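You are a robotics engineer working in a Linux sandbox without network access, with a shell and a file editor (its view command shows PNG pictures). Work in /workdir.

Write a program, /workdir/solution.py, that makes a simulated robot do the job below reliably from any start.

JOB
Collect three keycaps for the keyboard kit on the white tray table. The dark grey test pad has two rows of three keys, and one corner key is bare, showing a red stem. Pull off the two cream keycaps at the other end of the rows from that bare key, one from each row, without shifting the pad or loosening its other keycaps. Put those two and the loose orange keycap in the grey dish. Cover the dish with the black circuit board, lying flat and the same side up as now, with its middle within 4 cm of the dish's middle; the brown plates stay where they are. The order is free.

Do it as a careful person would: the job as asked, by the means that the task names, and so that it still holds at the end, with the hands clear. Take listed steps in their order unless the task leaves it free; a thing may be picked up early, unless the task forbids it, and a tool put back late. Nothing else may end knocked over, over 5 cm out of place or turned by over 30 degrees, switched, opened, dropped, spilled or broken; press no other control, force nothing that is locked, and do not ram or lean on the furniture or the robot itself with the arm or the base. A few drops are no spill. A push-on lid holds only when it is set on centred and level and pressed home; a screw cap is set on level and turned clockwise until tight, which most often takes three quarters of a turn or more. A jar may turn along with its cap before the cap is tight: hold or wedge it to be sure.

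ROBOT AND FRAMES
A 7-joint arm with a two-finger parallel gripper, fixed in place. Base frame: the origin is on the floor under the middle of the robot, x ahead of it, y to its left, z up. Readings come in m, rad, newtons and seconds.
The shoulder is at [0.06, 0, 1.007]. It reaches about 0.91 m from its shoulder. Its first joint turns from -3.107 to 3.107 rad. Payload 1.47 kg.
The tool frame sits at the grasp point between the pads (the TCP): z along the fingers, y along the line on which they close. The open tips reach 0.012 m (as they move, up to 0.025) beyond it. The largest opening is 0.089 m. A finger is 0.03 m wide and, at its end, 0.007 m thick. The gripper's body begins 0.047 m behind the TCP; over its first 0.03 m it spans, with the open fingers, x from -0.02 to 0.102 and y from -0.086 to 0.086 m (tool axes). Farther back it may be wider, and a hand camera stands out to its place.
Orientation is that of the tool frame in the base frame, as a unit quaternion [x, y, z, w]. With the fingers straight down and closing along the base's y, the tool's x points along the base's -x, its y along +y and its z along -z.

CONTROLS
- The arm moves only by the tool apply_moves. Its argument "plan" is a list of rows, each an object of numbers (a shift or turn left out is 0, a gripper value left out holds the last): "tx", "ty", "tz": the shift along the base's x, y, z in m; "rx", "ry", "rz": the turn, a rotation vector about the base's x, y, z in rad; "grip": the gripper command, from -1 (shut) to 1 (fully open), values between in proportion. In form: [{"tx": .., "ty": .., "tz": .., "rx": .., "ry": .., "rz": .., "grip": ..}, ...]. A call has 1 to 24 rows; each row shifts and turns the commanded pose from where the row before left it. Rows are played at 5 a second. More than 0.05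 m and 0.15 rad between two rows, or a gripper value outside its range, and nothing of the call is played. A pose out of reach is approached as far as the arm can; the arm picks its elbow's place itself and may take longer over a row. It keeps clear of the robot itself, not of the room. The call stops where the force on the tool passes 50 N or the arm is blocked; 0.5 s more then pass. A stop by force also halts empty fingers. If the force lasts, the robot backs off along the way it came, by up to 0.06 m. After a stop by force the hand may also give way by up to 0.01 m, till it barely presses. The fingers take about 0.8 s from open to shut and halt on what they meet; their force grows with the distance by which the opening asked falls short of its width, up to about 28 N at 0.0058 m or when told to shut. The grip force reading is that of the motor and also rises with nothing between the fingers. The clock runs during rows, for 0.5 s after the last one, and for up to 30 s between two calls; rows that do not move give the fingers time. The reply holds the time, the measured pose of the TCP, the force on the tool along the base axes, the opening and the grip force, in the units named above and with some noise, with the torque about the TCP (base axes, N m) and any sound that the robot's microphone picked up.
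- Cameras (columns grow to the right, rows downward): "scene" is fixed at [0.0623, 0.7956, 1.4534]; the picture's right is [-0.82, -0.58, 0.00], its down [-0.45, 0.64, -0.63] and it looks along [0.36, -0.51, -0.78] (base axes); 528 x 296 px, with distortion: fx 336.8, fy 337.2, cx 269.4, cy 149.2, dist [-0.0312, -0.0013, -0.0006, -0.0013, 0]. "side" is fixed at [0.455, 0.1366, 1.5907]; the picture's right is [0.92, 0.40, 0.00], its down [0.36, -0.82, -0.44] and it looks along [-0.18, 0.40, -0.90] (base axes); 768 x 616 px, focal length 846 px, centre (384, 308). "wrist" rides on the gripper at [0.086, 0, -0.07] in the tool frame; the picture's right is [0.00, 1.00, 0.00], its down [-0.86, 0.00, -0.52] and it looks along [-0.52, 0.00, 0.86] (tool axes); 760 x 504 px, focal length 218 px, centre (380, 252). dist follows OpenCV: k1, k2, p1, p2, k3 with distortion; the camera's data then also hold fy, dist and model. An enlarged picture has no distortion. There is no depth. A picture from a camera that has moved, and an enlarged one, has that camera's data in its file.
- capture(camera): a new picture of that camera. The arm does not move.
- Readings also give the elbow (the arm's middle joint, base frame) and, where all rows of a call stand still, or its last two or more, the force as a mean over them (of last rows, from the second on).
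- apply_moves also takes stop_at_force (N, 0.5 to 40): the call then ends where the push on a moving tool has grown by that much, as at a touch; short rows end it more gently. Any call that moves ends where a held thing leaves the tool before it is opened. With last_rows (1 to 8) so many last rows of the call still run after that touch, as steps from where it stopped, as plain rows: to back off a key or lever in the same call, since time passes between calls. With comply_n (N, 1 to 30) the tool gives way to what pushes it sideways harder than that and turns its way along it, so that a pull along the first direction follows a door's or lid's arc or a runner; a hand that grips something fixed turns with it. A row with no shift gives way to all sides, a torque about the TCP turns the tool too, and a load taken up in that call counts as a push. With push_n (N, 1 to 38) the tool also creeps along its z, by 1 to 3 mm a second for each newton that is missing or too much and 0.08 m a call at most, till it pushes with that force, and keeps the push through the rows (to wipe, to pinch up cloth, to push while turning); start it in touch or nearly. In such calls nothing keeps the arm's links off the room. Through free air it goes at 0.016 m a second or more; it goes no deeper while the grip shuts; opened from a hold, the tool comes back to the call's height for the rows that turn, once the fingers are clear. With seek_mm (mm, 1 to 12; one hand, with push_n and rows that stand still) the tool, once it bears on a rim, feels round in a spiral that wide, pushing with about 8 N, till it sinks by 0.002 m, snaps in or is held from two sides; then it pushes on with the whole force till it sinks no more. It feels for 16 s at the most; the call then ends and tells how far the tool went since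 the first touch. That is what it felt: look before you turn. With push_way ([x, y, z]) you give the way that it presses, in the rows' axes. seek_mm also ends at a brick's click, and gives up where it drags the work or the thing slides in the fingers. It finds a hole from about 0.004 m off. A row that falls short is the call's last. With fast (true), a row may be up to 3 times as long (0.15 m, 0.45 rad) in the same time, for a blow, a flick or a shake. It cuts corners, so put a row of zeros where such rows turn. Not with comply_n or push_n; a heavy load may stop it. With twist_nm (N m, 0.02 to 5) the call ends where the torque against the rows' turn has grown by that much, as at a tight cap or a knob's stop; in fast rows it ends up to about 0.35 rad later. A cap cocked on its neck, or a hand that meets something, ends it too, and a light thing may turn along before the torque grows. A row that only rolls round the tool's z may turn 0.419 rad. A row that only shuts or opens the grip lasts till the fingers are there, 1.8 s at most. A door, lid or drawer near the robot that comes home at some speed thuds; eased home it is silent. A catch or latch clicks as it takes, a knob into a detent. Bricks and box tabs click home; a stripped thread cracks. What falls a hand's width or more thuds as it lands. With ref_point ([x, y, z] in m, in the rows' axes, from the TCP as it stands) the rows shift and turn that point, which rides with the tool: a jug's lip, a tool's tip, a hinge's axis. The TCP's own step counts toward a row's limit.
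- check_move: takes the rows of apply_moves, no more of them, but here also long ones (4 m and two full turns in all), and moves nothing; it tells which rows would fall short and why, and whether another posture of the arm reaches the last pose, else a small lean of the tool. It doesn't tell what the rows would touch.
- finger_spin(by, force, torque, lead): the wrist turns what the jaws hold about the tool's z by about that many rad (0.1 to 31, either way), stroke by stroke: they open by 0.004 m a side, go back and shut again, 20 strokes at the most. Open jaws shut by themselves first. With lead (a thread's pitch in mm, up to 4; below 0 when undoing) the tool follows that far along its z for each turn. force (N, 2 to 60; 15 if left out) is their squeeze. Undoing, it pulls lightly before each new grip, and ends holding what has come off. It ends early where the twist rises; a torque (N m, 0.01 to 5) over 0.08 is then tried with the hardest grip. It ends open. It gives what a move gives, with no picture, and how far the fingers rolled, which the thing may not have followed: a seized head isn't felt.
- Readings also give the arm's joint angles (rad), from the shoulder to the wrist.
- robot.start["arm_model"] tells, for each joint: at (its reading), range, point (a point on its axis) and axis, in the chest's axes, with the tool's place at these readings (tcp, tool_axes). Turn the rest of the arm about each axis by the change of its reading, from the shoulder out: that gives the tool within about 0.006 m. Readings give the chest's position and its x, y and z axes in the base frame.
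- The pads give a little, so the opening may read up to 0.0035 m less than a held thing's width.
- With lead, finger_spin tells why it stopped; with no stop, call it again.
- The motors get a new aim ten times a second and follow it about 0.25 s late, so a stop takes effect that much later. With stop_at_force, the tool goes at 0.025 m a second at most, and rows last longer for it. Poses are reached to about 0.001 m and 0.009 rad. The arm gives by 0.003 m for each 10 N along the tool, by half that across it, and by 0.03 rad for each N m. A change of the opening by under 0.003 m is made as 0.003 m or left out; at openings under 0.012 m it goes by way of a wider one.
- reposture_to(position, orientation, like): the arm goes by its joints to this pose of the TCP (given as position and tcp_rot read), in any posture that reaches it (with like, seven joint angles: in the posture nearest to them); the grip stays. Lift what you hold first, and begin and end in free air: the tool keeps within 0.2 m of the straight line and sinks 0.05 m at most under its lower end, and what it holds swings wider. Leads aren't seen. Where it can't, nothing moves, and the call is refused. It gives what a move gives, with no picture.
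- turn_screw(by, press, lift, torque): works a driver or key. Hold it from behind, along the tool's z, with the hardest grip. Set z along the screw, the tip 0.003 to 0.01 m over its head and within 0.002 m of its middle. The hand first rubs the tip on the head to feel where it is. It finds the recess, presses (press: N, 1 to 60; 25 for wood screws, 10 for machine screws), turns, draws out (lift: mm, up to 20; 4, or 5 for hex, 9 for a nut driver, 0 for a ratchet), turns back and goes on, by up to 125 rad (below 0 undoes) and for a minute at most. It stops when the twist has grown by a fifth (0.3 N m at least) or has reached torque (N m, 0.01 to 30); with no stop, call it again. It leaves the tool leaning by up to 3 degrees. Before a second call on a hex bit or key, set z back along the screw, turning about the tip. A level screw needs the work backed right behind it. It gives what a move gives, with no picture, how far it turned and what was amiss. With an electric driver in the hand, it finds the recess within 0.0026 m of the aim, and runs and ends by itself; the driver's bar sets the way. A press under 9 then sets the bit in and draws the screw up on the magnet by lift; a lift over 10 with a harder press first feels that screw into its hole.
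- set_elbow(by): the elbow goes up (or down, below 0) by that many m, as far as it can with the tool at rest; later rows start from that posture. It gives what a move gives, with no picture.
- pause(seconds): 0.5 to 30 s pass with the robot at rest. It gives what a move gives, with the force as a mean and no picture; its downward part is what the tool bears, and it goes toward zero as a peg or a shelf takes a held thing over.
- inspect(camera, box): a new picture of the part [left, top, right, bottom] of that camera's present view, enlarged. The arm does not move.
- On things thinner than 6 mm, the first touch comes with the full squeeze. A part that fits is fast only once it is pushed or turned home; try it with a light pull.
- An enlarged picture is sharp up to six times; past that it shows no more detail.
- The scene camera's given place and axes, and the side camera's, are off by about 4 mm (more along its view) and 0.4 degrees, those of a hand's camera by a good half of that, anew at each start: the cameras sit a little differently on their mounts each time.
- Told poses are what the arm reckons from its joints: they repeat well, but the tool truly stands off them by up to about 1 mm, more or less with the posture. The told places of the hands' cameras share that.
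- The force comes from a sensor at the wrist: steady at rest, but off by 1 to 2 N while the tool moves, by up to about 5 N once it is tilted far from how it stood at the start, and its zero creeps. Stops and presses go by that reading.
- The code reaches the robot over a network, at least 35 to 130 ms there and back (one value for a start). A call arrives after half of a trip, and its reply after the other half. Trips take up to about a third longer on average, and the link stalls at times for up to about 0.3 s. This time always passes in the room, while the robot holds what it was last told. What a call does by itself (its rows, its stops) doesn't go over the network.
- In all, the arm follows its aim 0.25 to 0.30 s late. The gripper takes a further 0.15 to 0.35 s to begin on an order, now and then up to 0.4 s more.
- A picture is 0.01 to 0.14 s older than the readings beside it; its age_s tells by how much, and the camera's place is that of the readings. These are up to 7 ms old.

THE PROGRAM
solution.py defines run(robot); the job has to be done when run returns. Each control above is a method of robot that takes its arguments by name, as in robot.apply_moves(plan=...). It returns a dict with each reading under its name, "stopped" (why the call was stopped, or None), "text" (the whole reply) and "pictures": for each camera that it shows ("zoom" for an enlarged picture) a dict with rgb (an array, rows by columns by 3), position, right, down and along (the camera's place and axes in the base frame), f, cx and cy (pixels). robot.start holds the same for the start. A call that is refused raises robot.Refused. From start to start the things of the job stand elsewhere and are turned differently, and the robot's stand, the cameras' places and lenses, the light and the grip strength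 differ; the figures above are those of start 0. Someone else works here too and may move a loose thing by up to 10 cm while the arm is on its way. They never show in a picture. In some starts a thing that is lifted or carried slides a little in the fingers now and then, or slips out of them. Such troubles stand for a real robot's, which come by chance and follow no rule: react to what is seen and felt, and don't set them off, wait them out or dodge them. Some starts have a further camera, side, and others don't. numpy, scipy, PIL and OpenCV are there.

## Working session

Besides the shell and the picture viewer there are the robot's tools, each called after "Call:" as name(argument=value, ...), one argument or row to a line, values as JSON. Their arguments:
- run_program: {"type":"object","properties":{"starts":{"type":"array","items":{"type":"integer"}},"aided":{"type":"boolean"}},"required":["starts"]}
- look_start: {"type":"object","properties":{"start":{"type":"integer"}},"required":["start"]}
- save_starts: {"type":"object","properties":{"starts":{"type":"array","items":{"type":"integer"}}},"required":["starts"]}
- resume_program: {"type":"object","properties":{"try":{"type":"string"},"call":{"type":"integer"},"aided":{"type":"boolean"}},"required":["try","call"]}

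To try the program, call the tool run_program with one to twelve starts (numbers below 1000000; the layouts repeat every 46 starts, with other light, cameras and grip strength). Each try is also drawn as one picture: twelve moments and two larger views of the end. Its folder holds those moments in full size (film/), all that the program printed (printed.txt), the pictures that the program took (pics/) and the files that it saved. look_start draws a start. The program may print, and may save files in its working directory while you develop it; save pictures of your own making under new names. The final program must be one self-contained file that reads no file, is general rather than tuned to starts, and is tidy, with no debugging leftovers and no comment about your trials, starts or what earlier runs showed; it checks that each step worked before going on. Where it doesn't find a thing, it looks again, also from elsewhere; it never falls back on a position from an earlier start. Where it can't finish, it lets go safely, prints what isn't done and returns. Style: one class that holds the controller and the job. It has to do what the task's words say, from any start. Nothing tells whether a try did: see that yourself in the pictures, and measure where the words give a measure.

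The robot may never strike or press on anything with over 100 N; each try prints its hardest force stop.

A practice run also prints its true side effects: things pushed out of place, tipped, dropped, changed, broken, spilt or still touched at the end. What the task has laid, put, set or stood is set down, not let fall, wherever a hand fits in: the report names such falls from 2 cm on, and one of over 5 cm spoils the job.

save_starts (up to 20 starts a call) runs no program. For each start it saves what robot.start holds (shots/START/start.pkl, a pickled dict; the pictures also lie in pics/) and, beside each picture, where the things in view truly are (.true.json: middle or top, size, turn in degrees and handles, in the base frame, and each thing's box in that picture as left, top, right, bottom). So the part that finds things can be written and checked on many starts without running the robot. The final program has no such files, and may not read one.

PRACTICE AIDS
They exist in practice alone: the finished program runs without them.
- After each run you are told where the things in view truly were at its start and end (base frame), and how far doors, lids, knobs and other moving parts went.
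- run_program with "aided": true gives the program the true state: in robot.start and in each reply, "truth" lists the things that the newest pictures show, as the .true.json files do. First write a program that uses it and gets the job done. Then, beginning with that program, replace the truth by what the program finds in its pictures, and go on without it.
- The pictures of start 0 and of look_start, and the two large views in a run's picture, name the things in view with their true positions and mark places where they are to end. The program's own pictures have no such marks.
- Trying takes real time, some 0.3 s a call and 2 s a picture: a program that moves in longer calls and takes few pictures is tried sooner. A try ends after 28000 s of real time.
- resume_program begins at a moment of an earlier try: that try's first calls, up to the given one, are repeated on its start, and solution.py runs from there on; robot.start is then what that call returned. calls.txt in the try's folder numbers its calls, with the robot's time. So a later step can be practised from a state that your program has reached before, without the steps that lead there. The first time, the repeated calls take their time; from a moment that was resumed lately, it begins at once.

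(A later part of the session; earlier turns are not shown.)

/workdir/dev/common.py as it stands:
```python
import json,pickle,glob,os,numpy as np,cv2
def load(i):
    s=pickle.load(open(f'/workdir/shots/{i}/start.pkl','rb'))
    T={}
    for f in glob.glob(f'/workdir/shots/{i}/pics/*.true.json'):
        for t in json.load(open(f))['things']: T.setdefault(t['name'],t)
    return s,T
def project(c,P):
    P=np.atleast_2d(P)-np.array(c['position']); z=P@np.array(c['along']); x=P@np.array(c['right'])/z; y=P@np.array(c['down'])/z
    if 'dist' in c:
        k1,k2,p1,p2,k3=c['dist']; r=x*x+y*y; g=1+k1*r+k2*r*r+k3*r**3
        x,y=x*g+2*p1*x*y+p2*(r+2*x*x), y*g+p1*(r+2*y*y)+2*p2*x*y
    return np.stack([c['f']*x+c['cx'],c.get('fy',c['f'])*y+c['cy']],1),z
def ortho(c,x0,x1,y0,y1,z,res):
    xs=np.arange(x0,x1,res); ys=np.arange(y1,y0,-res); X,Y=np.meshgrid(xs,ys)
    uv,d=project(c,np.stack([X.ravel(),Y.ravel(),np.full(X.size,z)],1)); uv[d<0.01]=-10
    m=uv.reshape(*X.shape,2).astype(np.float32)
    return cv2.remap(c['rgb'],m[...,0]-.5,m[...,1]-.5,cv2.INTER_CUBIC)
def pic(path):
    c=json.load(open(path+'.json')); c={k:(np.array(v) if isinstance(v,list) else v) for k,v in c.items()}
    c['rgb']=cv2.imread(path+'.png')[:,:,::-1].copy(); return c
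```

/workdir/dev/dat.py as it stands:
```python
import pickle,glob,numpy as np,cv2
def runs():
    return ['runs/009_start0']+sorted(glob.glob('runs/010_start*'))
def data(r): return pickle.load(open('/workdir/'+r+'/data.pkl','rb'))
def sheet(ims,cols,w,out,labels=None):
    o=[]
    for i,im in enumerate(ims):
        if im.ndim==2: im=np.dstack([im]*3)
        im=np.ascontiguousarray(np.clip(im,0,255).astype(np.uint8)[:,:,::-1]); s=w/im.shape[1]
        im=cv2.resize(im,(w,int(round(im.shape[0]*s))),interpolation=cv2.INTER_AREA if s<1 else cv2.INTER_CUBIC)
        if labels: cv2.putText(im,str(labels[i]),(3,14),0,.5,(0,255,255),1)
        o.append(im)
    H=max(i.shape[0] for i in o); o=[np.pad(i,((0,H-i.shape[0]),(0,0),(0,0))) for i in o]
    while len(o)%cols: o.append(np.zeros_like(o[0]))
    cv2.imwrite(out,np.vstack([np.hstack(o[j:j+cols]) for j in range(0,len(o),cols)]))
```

```bash
cd /workdir; cat > dev/vis.py <<'E'
import numpy as np, cv2
from scipy.optimize import least_squares
from scipy.spatial.transform import Rotation as Rot
BOARD=np.array([(93.3,-38),(93.3,-20.3),(89,-20.3),(89,-0.5),(79.8,-0.5),(79.8,18.3),(51,18.3),(51,38),(-66,38),(-66,18.8),(-51.7,11.5),(-51.7,-0.3),(-79.5,-0.3),(-79.5,-19.5),(-93.3,-19.5),(-93.3,-38)])/1000
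def rounded(hx,hy,r):
    a=np.linspace(0,np.pi/2,4)
    return np.vstack([np.array([sx*(hx-r),sy*(hy-r)])+r*np.c_[np.cos(a+k*np.pi/2),np.sin(a+k*np.pi/2)] for k,(sx,sy) in enumerate([(1,1),(-1,1),(-1,-1),(1,-1)])])
DISH=rounded(0.0565,0.0465,0.010)
def turn(a): c,s=np.cos(a),np.sin(a); return np.array([[c,-s],[s,c]])
def project(c,P):
    P=np.asarray(P,float)-c['position']; z=P@c['along']; zz=np.maximum(z,1e-3); x=P@c['right']/zz; y=P@c['down']/zz
    if 'dist' in c:
        k1,k2,p1,p2,k3=c['dist']; r=np.minimum(x*x+y*y,2.0); g=1+k1*r+k2*r*r+k3*r**3
        x,y=x*g+2*p1*x*y+p2*(r+2*x*x), y*g+p1*(r+2*y*y)+2*p2*x*y
    uv=np.stack([c['f']*x+c['cx'],c.get('fy',c['f'])*y+c['cy']],-1)
    return np.where(z[...,None]>0.01,uv,-1e3)
def sample(c,P):
    m=(project(c,P)-0.5).astype(np.float32); H,W=c['rgb'].shape[:2]
    seen=c.get('clear',np.ones((H,W),np.uint8))
    return cv2.remap(c['rgb'].astype(np.float32),m[...,0],m[...,1],cv2.INTER_LINEAR,borderMode=cv2.BORDER_REPLICATE), cv2.remap(seen,m[...,0],m[...,1],cv2.INTER_NEAREST)>0
def grid(centre,half,res,axes=np.eye(3)):
    n=int(round(half/res)); s=np.arange(-n,n+1)*res
    return np.asarray(centre,float)+s[None,:,None]*axes[:,0]+s[:,None,None]*axes[:,1]
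def plan(c,G):
    res=np.linalg.norm(G[0,1]-G[0,0]); mid=G[G.shape[0]//2,G.shape[1]//2]
    px=res*c['f']/np.linalg.norm(mid-c['position'])
    if px>1.3: c=dict(c,rgb=cv2.GaussianBlur(c['rgb'].astype(np.float32),(0,0),0.4*px))
    return sample(c,G)
def outline(poly,step):
    P=[];N=[]
    for a,b in zip(poly,np.roll(poly,-1,0)):
        L=np.linalg.norm(b-a); n=max(1,int(round(L/step))); t=(np.arange(n)+.5)/n
        P.append(a+t[:,None]*(b-a)); N.append(np.tile([(b-a)[1]/L,-(b-a)[0]/L],(n,1)))
    return np.vstack(P),np.vstack(N)
def slopes(img,ok,signed,soft):
    g=cv2.GaussianBlur(np.log(img+10),(0,0),0.7); gx=cv2.Sobel(g,-1,1,0)/8; gy=cv2.Sobel(g,-1,0,1)/8
    ok=cv2.erode(ok.astype(np.uint8),np.ones((5,5),np.uint8)); q=gx*gx+gy*gy+soft**2
    return [gx/np.sqrt(q)*ok,gy/np.sqrt(q)*ok] if signed else [(gx*gx-gy*gy)/q*ok,2*gx*gy/q*ok]
def match(fields,G,poly,yaws,signed):
    res=np.linalg.norm(G[0,1]-G[0,0]); P,N=outline(poly,res/2); r=int(np.abs(np.linalg.norm(poly,axis=1)).max()/res)+2; best=(-1,)
    for a in yaws:
        ij=np.round(P@turn(a).T/res).astype(int)+r; n=N@turn(a).T
        w=n if signed else np.c_[n[:,0]**2-n[:,1]**2,2*n[:,0]*n[:,1]]
        S=0
        for f,k in zip(fields,w.T):
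            K=np.zeros((2*r+1,2*r+1),np.float32); np.add.at(K,(ij[:,1],ij[:,0]),k/len(P)); S=S+cv2.filter2D(f.astype(np.float32),-1,K,borderType=cv2.BORDER_CONSTANT)
        i=np.unravel_index(np.argmax(S),S.shape)
        if S[i]>best[0]: best=(float(S[i]),G[i].copy(),float(a))
    return best
def whiteness(img,ok):
    lo=img.min(2); hi=img.max(2)
    return ok&(lo>0.62*hi)&(lo>0.45*np.percentile(lo[ok],95))
E
python3 - <<'E'
import sys,time; sys.path.insert(0,'dev')
from common import load
from dat import *
from vis import *
ims=[];L=[]
for i in range(52):
    s,T=load(i); out=[]
    for cam in ['scene']:
        c={k:(np.array(v) if isinstance(v,(list,tuple)) else v) for k,v in s['pictures'][cam].items()}
        for zz in (0.70,0.75,0.80):
            G=grid([0.06,0,zz],0.9,0.008); img,ok=plan(c,G); w=whiteness(img,ok).astype(np.float32)
            S=cv2.blur(w,(45,45)); j=np.unravel_index(np.argmax(S),S.shape)
            out.append((np.round(G[j][:2]-T['black circuit board']['centre'][:2],2).tolist(),round(float(S[j]),2)))
            if zz==0.75: ims.append(np.where(w[...,None]>0,img*[1,.6,.6],img)[::-1][:150]); L.append(i)
    print(i,out)
sheet(ims,9,215,'dev/m.png',L)
E
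```

```text
0 [([0.1, -0.02], 0.78), ([0.12, 0.01], 0.76), ([0.09, 0.04], 0.76)]
1 [([-0.07, 0.27], 0.86), ([-0.06, 0.29], 0.84), ([-0.04, 0.29], 0.82)]
2 [([0.05, 0.31], 0.91), ([0.11, 0.15], 0.79), ([0.16, 0.12], 0.75)]
3 [([0.06, 0.27], 0.83), ([0.03, 0.27], 0.77), ([0.03, 0.27], 0.71)]
4 [([0.04, -0.02], 0.73), ([0.05, -0.01], 0.69), ([0.12, 0.03], 0.65)]
5 [([0.01, 0.31], 0.95), ([0.09, 0.15], 0.83), ([0.17, 0.11], 0.79)]
6 [([0.13, -0.18], 0.74), ([0.12, -0.13], 0.72), ([0.11, -0.09], 0.72)]
7 [([0.07, -0.05], 0.79), ([0.07, 0.0], 0.77), ([0.09, 0.04], 0.75)]
8 [([-0.43, 0.36], 0.84), ([-0.39, 0.37], 0.87), ([-0.38, 0.38], 0.87)]
9 [([-1.12, -1.41], 1.0), ([-1.12, -1.41], 1.0), ([-0.84, -1.41], 1.0)]
10 [([0.06, 0.17], 0.72), ([0.1, 0.0], 0.68), ([0.14, 0.03], 0.64)]
11 [([0.06, 0.18], 0.88), ([0.1, 0.15], 0.84), ([0.15, 0.13], 0.75)]
12 [([0.17, 0.18], 0.82), ([0.12, 0.15], 0.78), ([0.07, 0.02], 0.76)]
13 [([0.05, 0.16], 0.77), ([-0.39, 0.38], 0.71), ([-0.34, 0.37], 0.7)]
14 [([0.11, 0.35], 0.86), ([0.09, 0.16], 0.73), ([0.14, 0.1], 0.74)]
15 [([0.09, -0.05], 0.77), ([0.09, -0.03], 0.75), ([0.11, -0.02], 0.73)]
16 [([0.06, -0.02], 0.74), ([0.09, 0.01], 0.71), ([0.12, 0.04], 0.67)]
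17 [([0.07, -1.41], 0.89), ([0.1, -1.41], 0.87), ([0.15, -1.41], 1.0)]
18 [([0.08, 0.37], 0.99), ([-0.62, 0.37], 0.93), ([-0.55, 0.34], 0.96)]
19 [([0.06, -0.04], 0.8), ([0.05, -0.02], 0.77), ([0.1, -0.01], 0.74)]
20 [([0.09, 0.33], 0.99), ([0.1, 0.33], 0.99), ([0.17, 0.1], 0.8)]
21 [([0.2, 0.15], 0.79), ([0.12, 0.15], 0.73), ([0.12, -1.41], 1.0)]
22 [([0.18, 0.3], 0.95), ([0.14, 0.27], 0.97), ([0.1, 0.28], 0.87)]
23 [([0.17, 0.17], 0.82), ([0.12, 0.15], 0.8), ([0.09, 0.13], 0.78)]
24 [([0.02, 0.31], 0.83), ([-0.57, -1.41], 0.96), ([-0.64, -1.41], 1.0)]
25 [([0.11, 0.35], 0.96), ([0.1, 0.15], 0.85), ([0.13, 0.1], 0.83)]
26 [([-0.01, -1.46], 1.0), ([0.04, -1.46], 1.0), ([-0.35, -1.46], 1.0)]
27 [([0.04, 0.32], 0.85), ([0.09, 0.15], 0.69), ([-0.5, 0.38], 0.75)]
28 [([0.13, 0.31], 0.89), ([-1.12, 0.25], 0.88), ([0.13, 0.08], 0.76)]
29 [([0.17, 0.17], 0.79), ([0.67, -0.69], 0.83), ([0.67, -0.68], 0.83)]
30 [([0.08, 0.32], 0.9), ([0.1, 0.15], 0.84), ([-0.29, 0.38], 0.81)]
31 [([0.05, 0.16], 0.75), ([0.09, -0.01], 0.7), ([0.14, 0.01], 0.68)]
32 [([0.12, 0.31], 0.96), ([0.1, 0.29], 0.95), ([0.14, 0.11], 0.83)]
33 [([0.02, 0.27], 0.93), ([-0.37, -1.51], 0.91), ([-0.4, -1.48], 0.98)]
34 [([-0.41, -1.41], 1.0), ([-0.26, -1.12], 0.99), ([-0.38, -1.41], 1.0)]
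35 [([0.05, 0.32], 0.97), ([0.09, 0.15], 0.86), ([0.13, 0.11], 0.84)]
36 [([0.06, 0.38], 0.98), ([0.1, 0.15], 0.86), ([0.14, 0.07], 0.82)]
37 [([0.05, -0.04], 0.82), ([0.05, 0.0], 0.8), ([0.1, 0.04], 0.78)]
38 [([0.04, 0.33], 0.93), ([0.09, 0.15], 0.87), ([0.14, 0.12], 0.83)]
39 [([-0.3, -1.41], 0.8), ([0.12, 0.01], 0.78), ([0.08, 0.04], 0.77)]
40 [([0.06, 0.33], 0.96), ([0.1, 0.32], 1.0), ([0.15, 0.08], 0.78)]
41 [([0.05, 0.18], 0.83), ([-0.51, -1.41], 1.0), ([-0.41, -1.31], 0.82)]
42 [([0.2, 0.17], 0.77), ([0.12, -1.41], 0.95), ([0.07, 0.03], 0.71)]
43 [([0.14, -0.16], 0.8), ([0.13, -0.13], 0.76), ([0.13, -0.07], 0.76)]
44 [([0.13, 0.33], 0.95), ([-0.76, 0.38], 1.0), ([-0.6, 0.37], 1.0)]
45 [([0.11, 0.32], 0.85), ([0.12, 0.14], 0.7), ([-0.38, 0.38], 0.76)]
46 [([0.1, -0.05], 0.74), ([-0.25, -1.41], 0.91), ([0.06, -1.41], 0.97)]
47 [([0.08, -0.02], 0.76), ([0.1, 0.02], 0.73), ([0.13, 0.04], 0.7)]
48 [([0.05, 0.32], 0.93), ([0.09, 0.16], 0.8), ([0.14, 0.13], 0.77)]
49 [([-0.01, -0.07], 0.78), ([0.02, -0.04], 0.75), ([0.05, -0.02], 0.71)]
50 [([0.13, -0.13], 0.79), ([0.12, -0.17], 0.76), ([0.12, -0.11], 0.74)]
51 [([0.09, -0.02], 0.76), ([0.06, 0.02], 0.71), ([0.09, 0.05], 0.71)]
```

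View /workdir/dev/m.png

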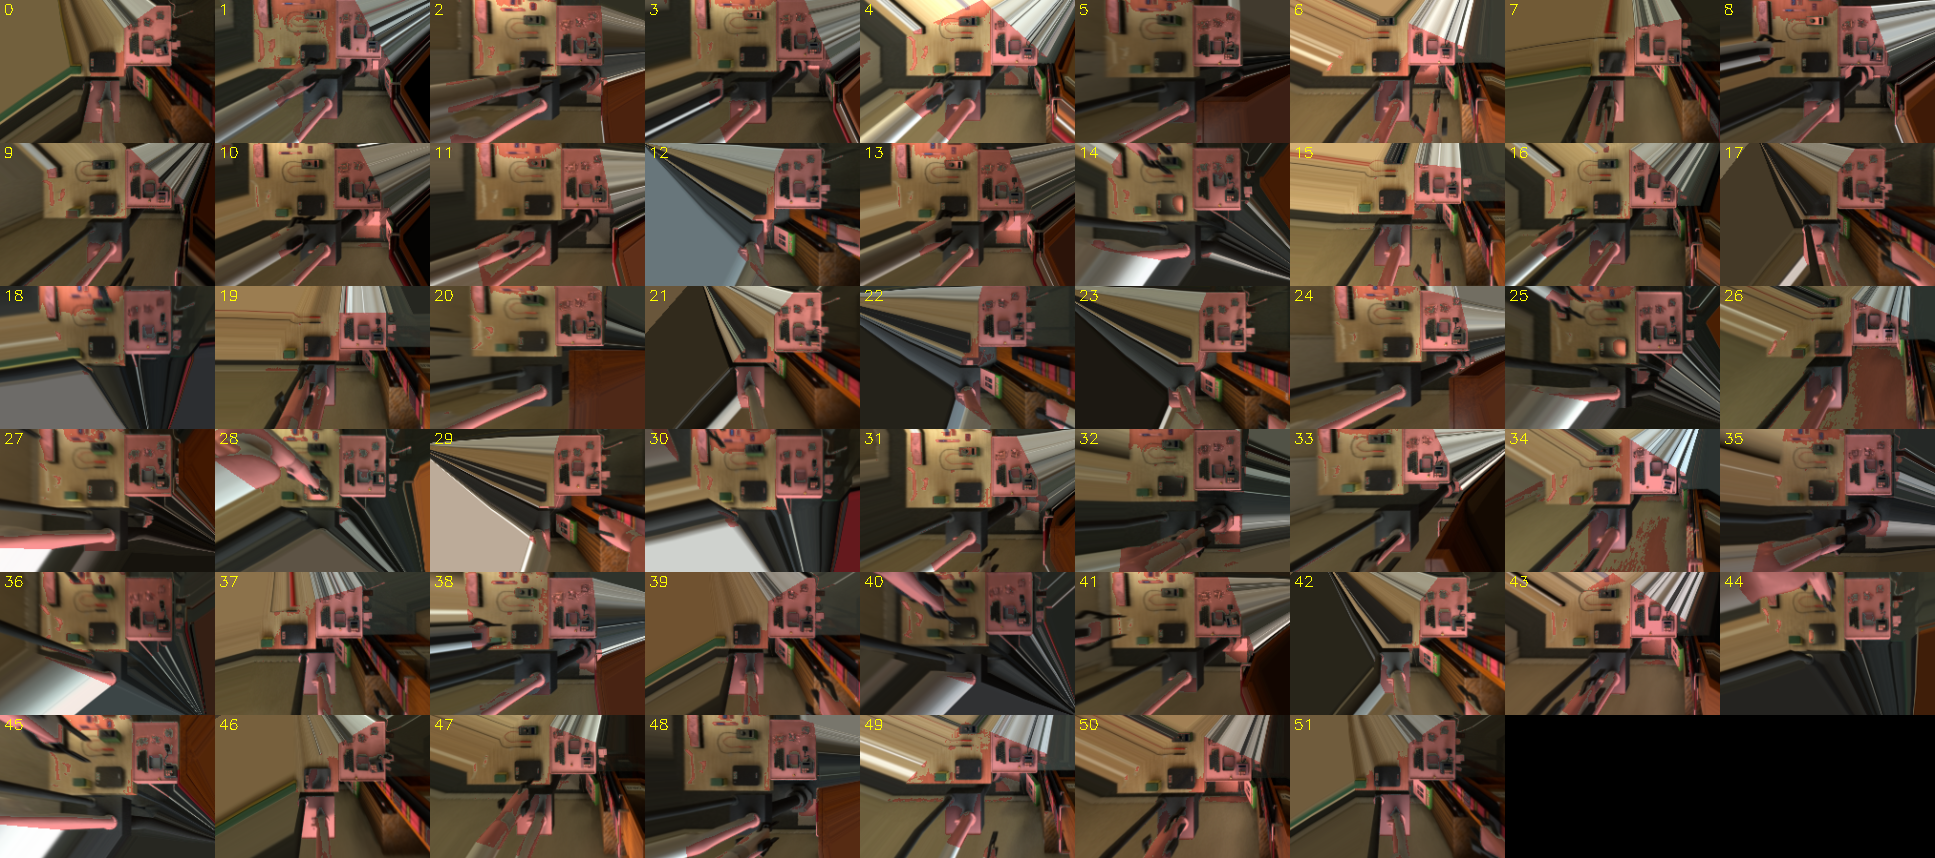

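```bash
cd /workdir; python3 - <<'E'
import sys,time; sys.path.insert(0,'dev')
from common import load
from dat import *
from vis import *
for i in range(52):
    s,T=load(i); out=[]; t=time.time()
    for cam in ['scene','wrist']:
        c={k:(np.array(v) if isinstance(v,(list,tuple)) else v) for k,v in s['pictures'][cam].items()}
        for zz in (0.72,0.78) if cam=='scene' else (0.75,):
            G=grid([0.06,0,zz],0.85,0.005); img,ok=plan(c,G)
            sc,p,a=match(slopes(img[...,0],ok,True,0.12),G,BOARD,np.radians(np.arange(0,360,8)),True)
            out.append('%.2f (%5.2f %5.2f) %3d'%(sc,*(p[:2]-T['black circuit board']['centre'][:2]),np.degrees(a)))
    print(i,' | '.join(out),'%.1f'%(time.time()-t))
E
```

```text
0 0.76 ( 0.01 -0.01)  96 | 0.80 (-0.01  0.01)  88 | 0.82 (-0.00 -0.00)  96 1.7
1 0.81 (-0.01  0.00)  96 | 0.81 ( 0.03  0.01)  88 | 0.83 (-0.00 -0.00)  96 1.6
2 0.78 (-0.02  0.01)  96 | 0.80 ( 0.04  0.00)  88 | 0.81 ( 0.00  0.00)  96 1.6
3 0.80 (-0.02 -0.01)  96 | 0.82 ( 0.02  0.00)  88 | 0.76 (-0.01 -0.00)  88 1.6
4 0.80 (-0.02 -0.01)  96 | 0.80 ( 0.01  0.01)  88 | 0.76 (-0.01 -0.00)  96 1.6
5 0.71 (-0.05  0.00)  96 | 0.79 ( 0.04 -0.00)  88 | 0.79 (-0.00 -0.00)  96 1.6
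6 0.77 (-0.02 -0.01)  96 | 0.80 ( 0.01  0.02)  88 | 0.61 ( 0.30 -0.42) 136 1.6
7 0.68 (-0.00 -0.02)  88 | 0.80 (-0.01  0.03)  88 | 0.83 (-0.00 -0.00)  88 1.6
8 0.78 (-0.03 -0.00)  96 | 0.82 ( 0.01 -0.00)  88 | 0.82 (-0.00 -0.00)  88 1.7
9 0.79 (-0.03 -0.02)  96 | 0.80 ( 0.04  0.03)  88 | 0.59 ( 0.22 -0.38) 328 1.8
10 0.77 (-0.02 -0.01)  96 | 0.82 ( 0.02  0.00)  88 | 0.83 (-0.00 -0.00)  96 1.8
11 0.78 (-0.02 -0.00)  96 | 0.81 ( 0.03  0.00)  88 | 0.84 (-0.01 -0.01)  96 1.7
12 0.81 ( 0.01  0.00)  88 | 0.84 (-0.02  0.00)  88 | 0.84 (-0.00 -0.00)  96 1.7
13 0.78 (-0.03 -0.01)  96 | 0.83 ( 0.01 -0.01)  88 | 0.82 (-0.01 -0.00)  96 1.6
14 0.79 (-0.03  0.02)  96 | 0.82 ( 0.02 -0.02)  96 | 0.82 (-0.01 -0.00)  96 1.7
15 0.78 (-0.01 -0.02)  96 | 0.83 ( 0.00  0.01)  88 | 0.83 (-0.00 -0.00)  96 1.8
16 0.79 (-0.02 -0.01)  96 | 0.81 ( 0.01  0.02)  88 | 0.67 ( 0.09 -0.22) 168 1.7
17 0.79 ( 0.02 -0.01)  88 | 0.82 (-0.03  0.01)  88 | 0.83 (-0.01 -0.00)  96 1.7
18 0.83 (-0.01  0.04)  96 | 0.83 (-0.00 -0.03)  96 | 0.83 (-0.01  0.00)  96 2.4
19 0.77 (-0.01 -0.00)  96 | 0.82 (-0.00  0.03)  88 | 0.79 (-0.00  0.00)  96 1.8
20 0.76 (-0.04  0.01)  96 | 0.77 ( 0.05 -0.01)  88 | 0.83 (-0.01 -0.00)  96 1.7
21 0.79 ( 0.02 -0.02)  96 | 0.79 (-0.03  0.01)  88 | 0.82 (-0.00 -0.00)  88 1.6
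22 0.83 ( 0.02 -0.00)  96 | 0.83 (-0.01 -0.00)  96 | 0.58 ( 0.00 -0.01)  88 1.7
23 0.84 ( 0.01 -0.00)  96 | 0.82 (-0.02 -0.00)  96 | 0.61 ( 0.34 -0.54) 176 1.8
24 0.75 (-0.04  0.01)  96 | 0.77 ( 0.03  0.01)  96 | 0.59 ( 0.32 -0.54) 176 1.7
25 0.80 (-0.02  0.02)  96 | 0.81 ( 0.02 -0.02)  96 | 0.81 (-0.00 -0.00)  88 1.7
26 0.67 (-0.02 -0.03)  96 | 0.77 ( 0.02  0.03)  88 | 0.83 (-0.00 -0.00)  88 1.7
27 0.79 (-0.03  0.03)  88 | 0.80 ( 0.03 -0.02)  88 | 0.82 (-0.01 -0.00)  96 1.7
28 0.80 (-0.02  0.02)  88 | 0.81 ( 0.01 -0.03)  88 | 0.84 (-0.00 -0.00)  88 1.8
29 0.83 ( 0.01 -0.00)  96 | 0.84 (-0.02 -0.00)  96 | 0.83 (-0.00 -0.00)  88 1.7
30 0.82 (-0.00  0.02)  88 | 0.82 ( 0.01 -0.03)  88 | 0.83 (-0.01 -0.00)  88 1.6
31 0.79 (-0.02 -0.02)  96 | 0.81 ( 0.03 -0.01)  88 | 0.63 ( 0.32 -0.54) 176 2.3
32 0.79 (-0.02  0.00)  96 | 0.82 ( 0.02 -0.02)  88 | 0.52 ( 0.25 -0.50) 344 1.9
33 0.78 (-0.04 -0.01)  96 | 0.79 ( 0.03  0.00)  88 | 0.58 ( 0.28 -0.43) 328 1.9
34 0.74 (-0.03 -0.02)  96 | 0.80 ( 0.02  0.03)  88 | 0.83 (-0.01 -0.00)  96 1.8
35 0.81 (-0.02  0.01)  96 | 0.82 ( 0.02 -0.01)  96 | 0.56 ( 0.34 -0.52) 168 1.6
36 0.81 (-0.02  0.03)  88 | 0.81 ( 0.03 -0.04)  88 | 0.82 (-0.00 -0.00)  88 1.8
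37 0.80 ( 0.00 -0.02)  96 | 0.80 (-0.01  0.02)  96 | 0.57 ( 0.30 -0.47) 328 2.0
38 0.77 (-0.03 -0.00)  96 | 0.81 ( 0.03 -0.00)  88 | 0.76 (-0.01 -0.00)  96 2.9
39 0.78 ( 0.00 -0.01)  88 | 0.82 (-0.02  0.01)  88 | 0.83 (-0.00 -0.00)  88 2.0
40 0.80 (-0.02  0.03)  96 | 0.81 ( 0.03 -0.03)  88 | 0.83 (-0.00 -0.00)  88 1.9
41 0.79 (-0.02  0.00)  96 | 0.79 ( 0.03  0.01)  88 | 0.84 (-0.01 -0.00)  88 1.8
42 0.82 ( 0.01 -0.00)  96 | 0.81 (-0.02  0.01)  88 | 0.84 (-0.00 -0.01)  96 1.8
43 0.76 (-0.01 -0.01)  96 | 0.79 ( 0.02  0.02)  88 | 0.84 (-0.00 -0.00)  88 1.7
44 0.84 (-0.01  0.02)  96 | 0.82 (-0.00 -0.02)  96 | 0.82 (-0.01 -0.00)  96 1.7
45 0.78 (-0.02  0.02)  96 | 0.79 ( 0.04 -0.04)  88 | 0.82 (-0.00  0.00)  96 1.8
46 0.76 ( 0.01 -0.03)  96 | 0.80 (-0.02  0.02)  96 | 0.61 ( 0.34 -0.53) 168 1.8
47 0.80 (-0.00 -0.01)  96 | 0.79 ( 0.01  0.02)  96 | 0.83 (-0.01  0.00)  96 1.7
48 0.78 (-0.03  0.02)  96 | 0.81 ( 0.02  0.00)  88 | 0.64 ( 0.33 -0.53) 176 1.7
49 0.80 (-0.01  0.00)  96 | 0.81 ( 0.01  0.03)  96 | 0.59 ( 0.29 -0.53) 176 1.7
50 0.75 (-0.03 -0.02)  96 | 0.82 ( 0.00  0.01)  88 | 0.83 (-0.01 -0.01)  96 1.7
51 0.79 ( 0.01 -0.01)  96 | 0.82 (-0.01  0.02)  88 | 0.61 ( 0.26 -0.38) 320 1.6
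```

```bash
cd /workdir; python3 - <<'E'
import sys,time; sys.path.insert(0,'dev')
from dat import *
from vis import *
ims=[];L=[]
for r in runs():
    d=data(r); c=d['dish0']; T=c['truth']['grey test dish']; 
    a=np.radians(T['yaw']); A=np.eye(3); A[:2,:2]=turn(a)
    G=grid([*T['centre'][:2],0.758],0.07,0.0003,A); img,ok=plan(c,G); img=np.ascontiguousarray(img*1.3)
    P,N=outline(rounded(0.0575,0.0475,0.012),0.006)
    for p in P: cv2.circle(img,tuple(np.round(p/0.0003+G.shape[0]//2).astype(int).tolist()),1,(255,0,0),-1)
    ims.append(img); L.append(r[9:])
sheet(ims,4,467,'dev/m.png',L)
E
```

```text
(no output)
```

View /workdir/dev/m.png

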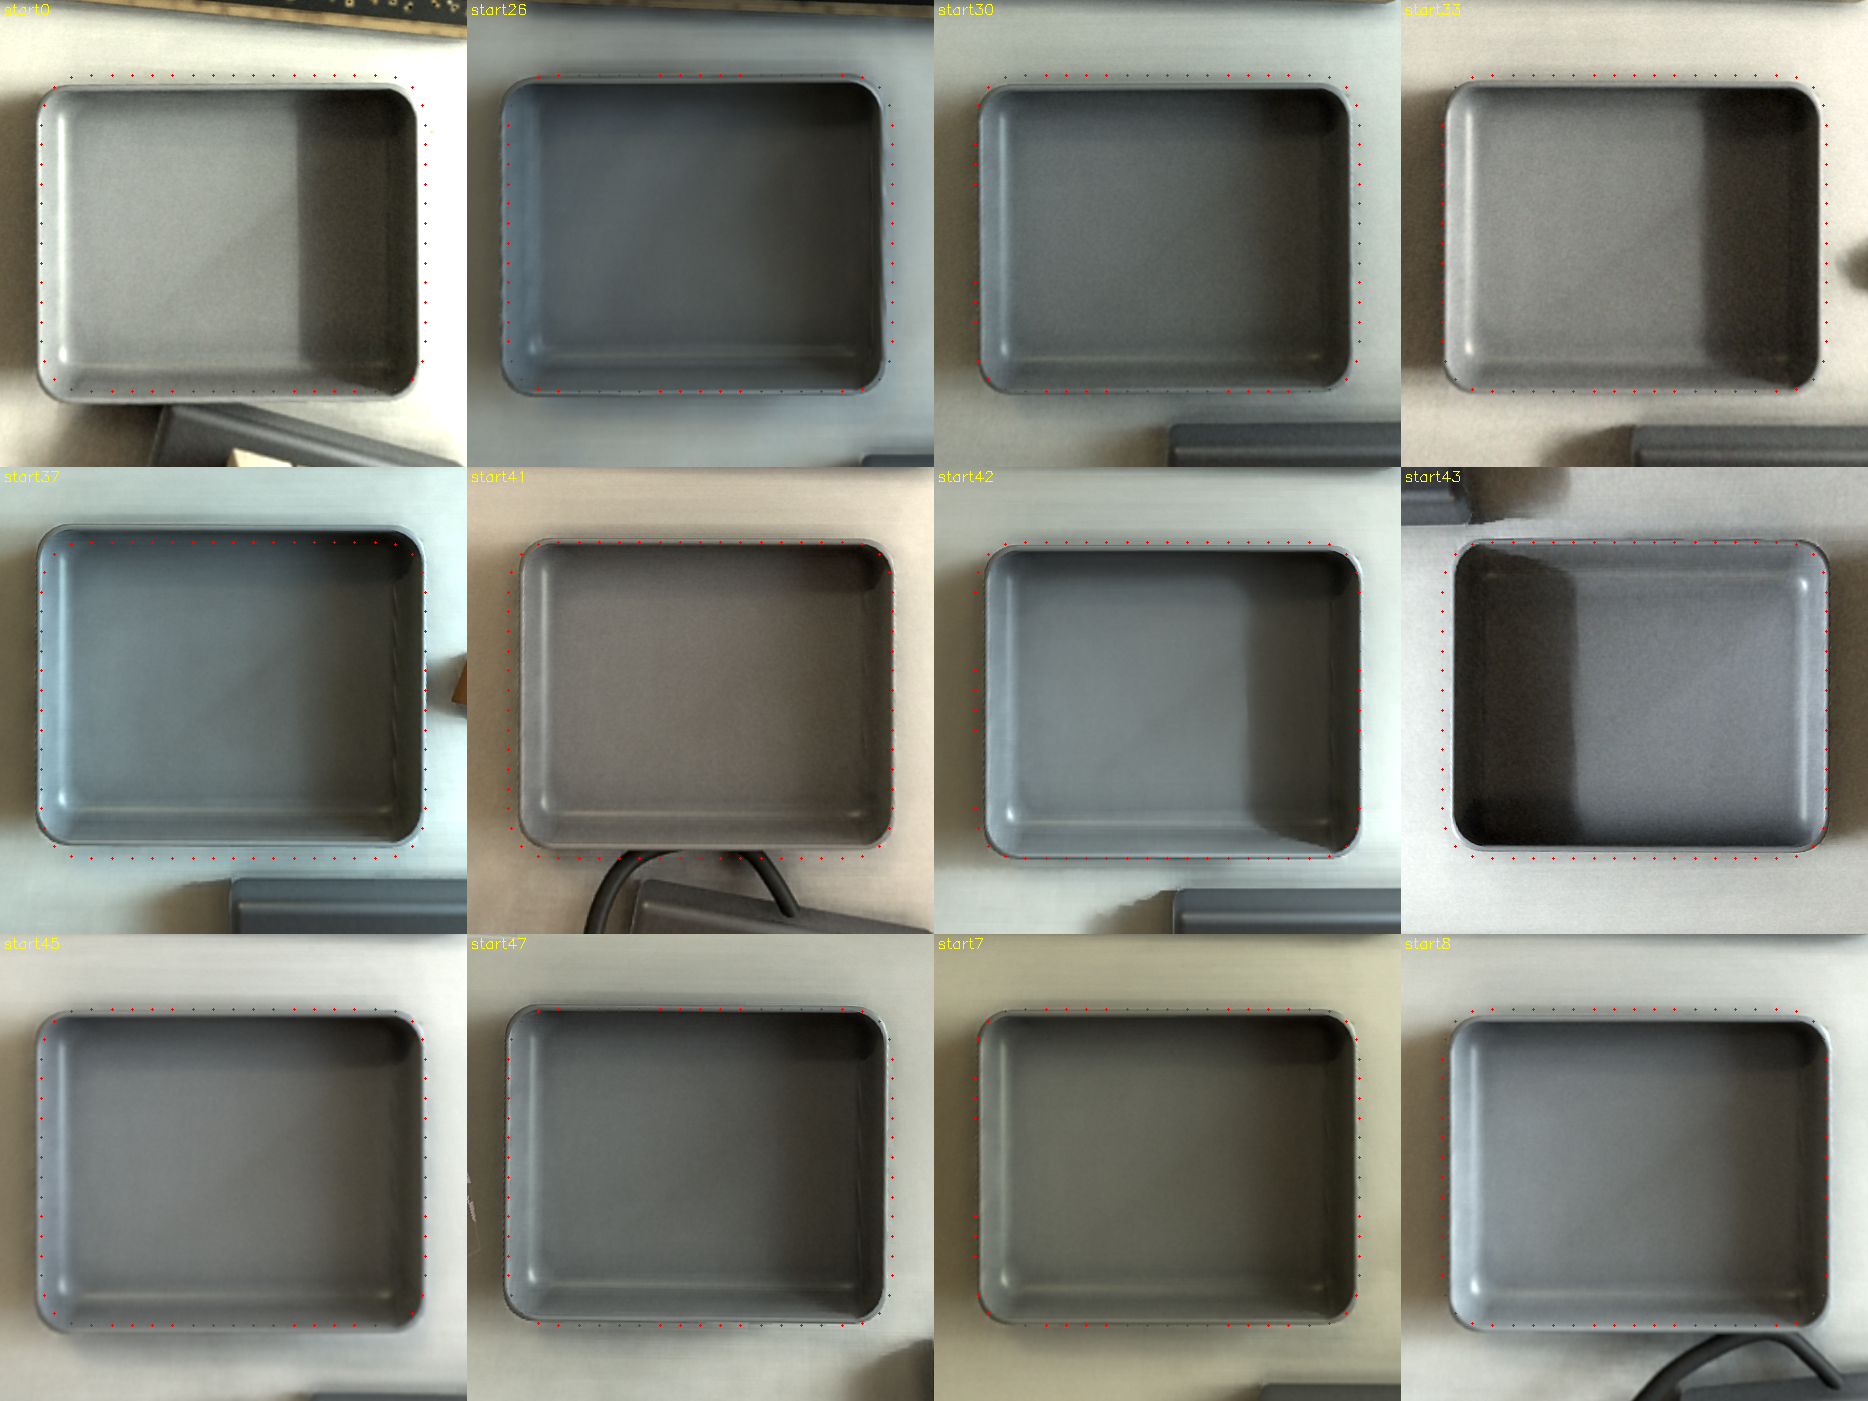

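```bash
cd /workdir; cat >> dev/vis.py <<'E'
PITCH=0.01905
CAPS=np.array([(-1,.5),(0,.5),(1,.5),(-1,-.5),(0,-.5)])*PITCH
STEM=np.array([1,-.5])*PITCH
def redness(img):
    img=img+6; return np.log(img[...,0]/np.maximum(img[...,1],img[...,2]))-0.8*np.abs(np.log(img[...,1]/img[...,2]))
def find_keys(c,centre,half,z):
    res=0.001; G=grid([*centre[:2],z],half,res); img,ok=plan(c,G)
    red=cv2.GaussianBlur(redness(img),(0,0),1.2)*ok; L=np.log(cv2.blur(img.mean(2),(7,7))+10)
    peaks=np.argwhere((red==cv2.dilate(red,np.ones((9,9))))&(red>0.12))
    ring,_=outline(np.array([(.036,-.016),(.036,.028),(-.036,.028),(-.036,-.016)]),0.01); ring=ring[ring[:,1]>-.015]
    yaws=np.radians(np.arange(0,360,3)); R=np.array([turn(a) for a in yaws]); best=(-9,)
    sh=np.array([(i,j) for i in (-2,0,2) for j in (-2,0,2)])
    for pk in peaks:
      for s in sh:
        def at(P):
            q=np.clip(np.round(np.einsum('aij,nj->ani',R,P-STEM)/res+pk[::-1]+s).astype(int),0,len(L)-1); return L[q[...,1],q[...,0]]
        caps=at(CAPS); S=(caps.min(1)+caps.mean(1))/2-np.percentile(at(ring),80,axis=1)+min(red[tuple(pk)],.5)
        i=int(np.argmax(S))
        if S[i]>best[0]: best=(float(S[i]),G[tuple(pk)]+np.r_[s*res-R[i]@STEM,0],yaws[i],float(red[tuple(pk)]))
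    return best
def legends(c,pos,A,dbg=None):
    res=0.00015; G=grid(pos,0.04,res,A); img,ok=plan(c,G); g=cv2.GaussianBlur(img.mean(2),(0,0),1.0)
    paper=cv2.morphologyEx(g,cv2.MORPH_CLOSE,cv2.getStructuringElement(cv2.MORPH_ELLIPSE,(17,17))); ink=1-g/(paper+1)
    n,lab,st,cen=cv2.connectedComponentsWithStats((ink>0.22).astype(np.uint8)); found=[]
    bright=np.percentile(paper,90)
    for i in range(1,n):
        x,y,w,h,area=st[i]
        if not(0.0025<w*res<0.008 and 0.0045<h*res<0.009 and area*res*res>4e-6): continue
        m=cv2.dilate((lab==i).astype(np.uint8),np.ones((5,5),np.uint8))>0
        if paper[m].min()<0.6*paper[m].max() or paper[m].mean()<0.45*bright or not ok[m].all(): continue
        wt=np.clip(ink[m]-0.08,0,None); found.append(wt@G[m]/wt.sum())
    if dbg is not None:
        im=np.ascontiguousarray(img)
        for p in found: cv2.circle(im,tuple((np.round((p-pos)@A[:,:2]/res)+len(G)//2).astype(int).tolist()),4,(255,0,0),-1)
        dbg.append(im[::-1])
    return np.array(found)
E
python3 - <<'E'
import sys,time; sys.path.insert(0,'dev')
from dat import *
from vis import *
ims=[];L=[]
for r in runs():
    d=data(r); T=d['keys1']['truth']; b=T['black circuit board']['centre']
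    k=(np.array(T['keycap two']['centre'])+T['keycap five']['centre'])/2; ky=T['six-key test pad']['yaw']
    s=r[9:]
    for v in ('survey0','survey1'):
        t=time.time(); sc,p,a,red=find_keys(d[v],np.add(b,[.1,0,0]),0.3,0.769)
        s+=' | %.2f red %.2f d %s %4d %.1fs'%(sc,red,np.round((p-k)[:2]*1000),(np.degrees(a)-ky+180)%360-180,time.time()-t)
    A=np.eye(3); A[:2,:2]=turn(a)
    for v in range(4):
        f=legends(d['keys%d'%v],p,A,ims); s+=' %d'%len(f); L.append(r[9:])
    print(s)
sheet(ims,8,240,'dev/m.png',L)
E
```

```text
start0 | 1.69 red 0.73 d [2. 1.]    0 0.6s | 1.69 red 0.77 d [ 3. -1.]    0 0.7s 5 5 5 5
start26 | 1.72 red 0.70 d [-2.  0.]    0 0.4s | 1.79 red 0.77 d [-2. -1.]    3 0.6s 5 5 5 5
start30 | 1.64 red 0.64 d [-5. -1.]    0 0.8s | 1.62 red 0.79 d [-3. -1.]    3 0.7s 5 5 5 5
start33 | 1.65 red 0.71 d [-3. -1.]    0 1.4s | 1.65 red 0.80 d [-3.  0.]    0 1.1s 5 5 5 5
start37 | 1.75 red 0.79 d [-7. -2.]    3 0.5s | 1.82 red 0.76 d [-7. -2.]    3 0.5s 5 5 5 5
start41 | 1.59 red 0.73 d [-6. -8.]    1 0.6s | 1.59 red 0.72 d [-5. -7.]    4 0.7s 5 5 5 5
start42 | 1.77 red 0.72 d [-3. -4.]    3 0.4s | 1.74 red 0.75 d [-3. -3.]    3 0.4s 5 5 5 5
start43 | 1.69 red 0.70 d [-3.  0.]    3 0.5s | 1.67 red 0.87 d [-2.  1.]    0 0.5s 5 5 5 5
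start45 | 1.50 red 0.62 d [-1.  0.]   -4 0.3s | 1.58 red 0.73 d [-1. -1.]   -1 0.4s 5 5 5 5
start47 | 1.84 red 0.63 d [-4.  0.]    3 0.5s | 1.82 red 0.92 d [-4. -1.]    3 0.4s 5 5 5 5
start7 | 1.57 red 0.64 d [-3. -1.]    0 0.3s | 1.52 red 0.78 d [-2.  0.]    0 0.4s 5 5 5 5
start8 | 1.74 red 0.54 d [-2. -5.]    5 0.6s | 1.74 red 0.71 d [-0. -5.]    2 0.4s 5 5 5 5
```

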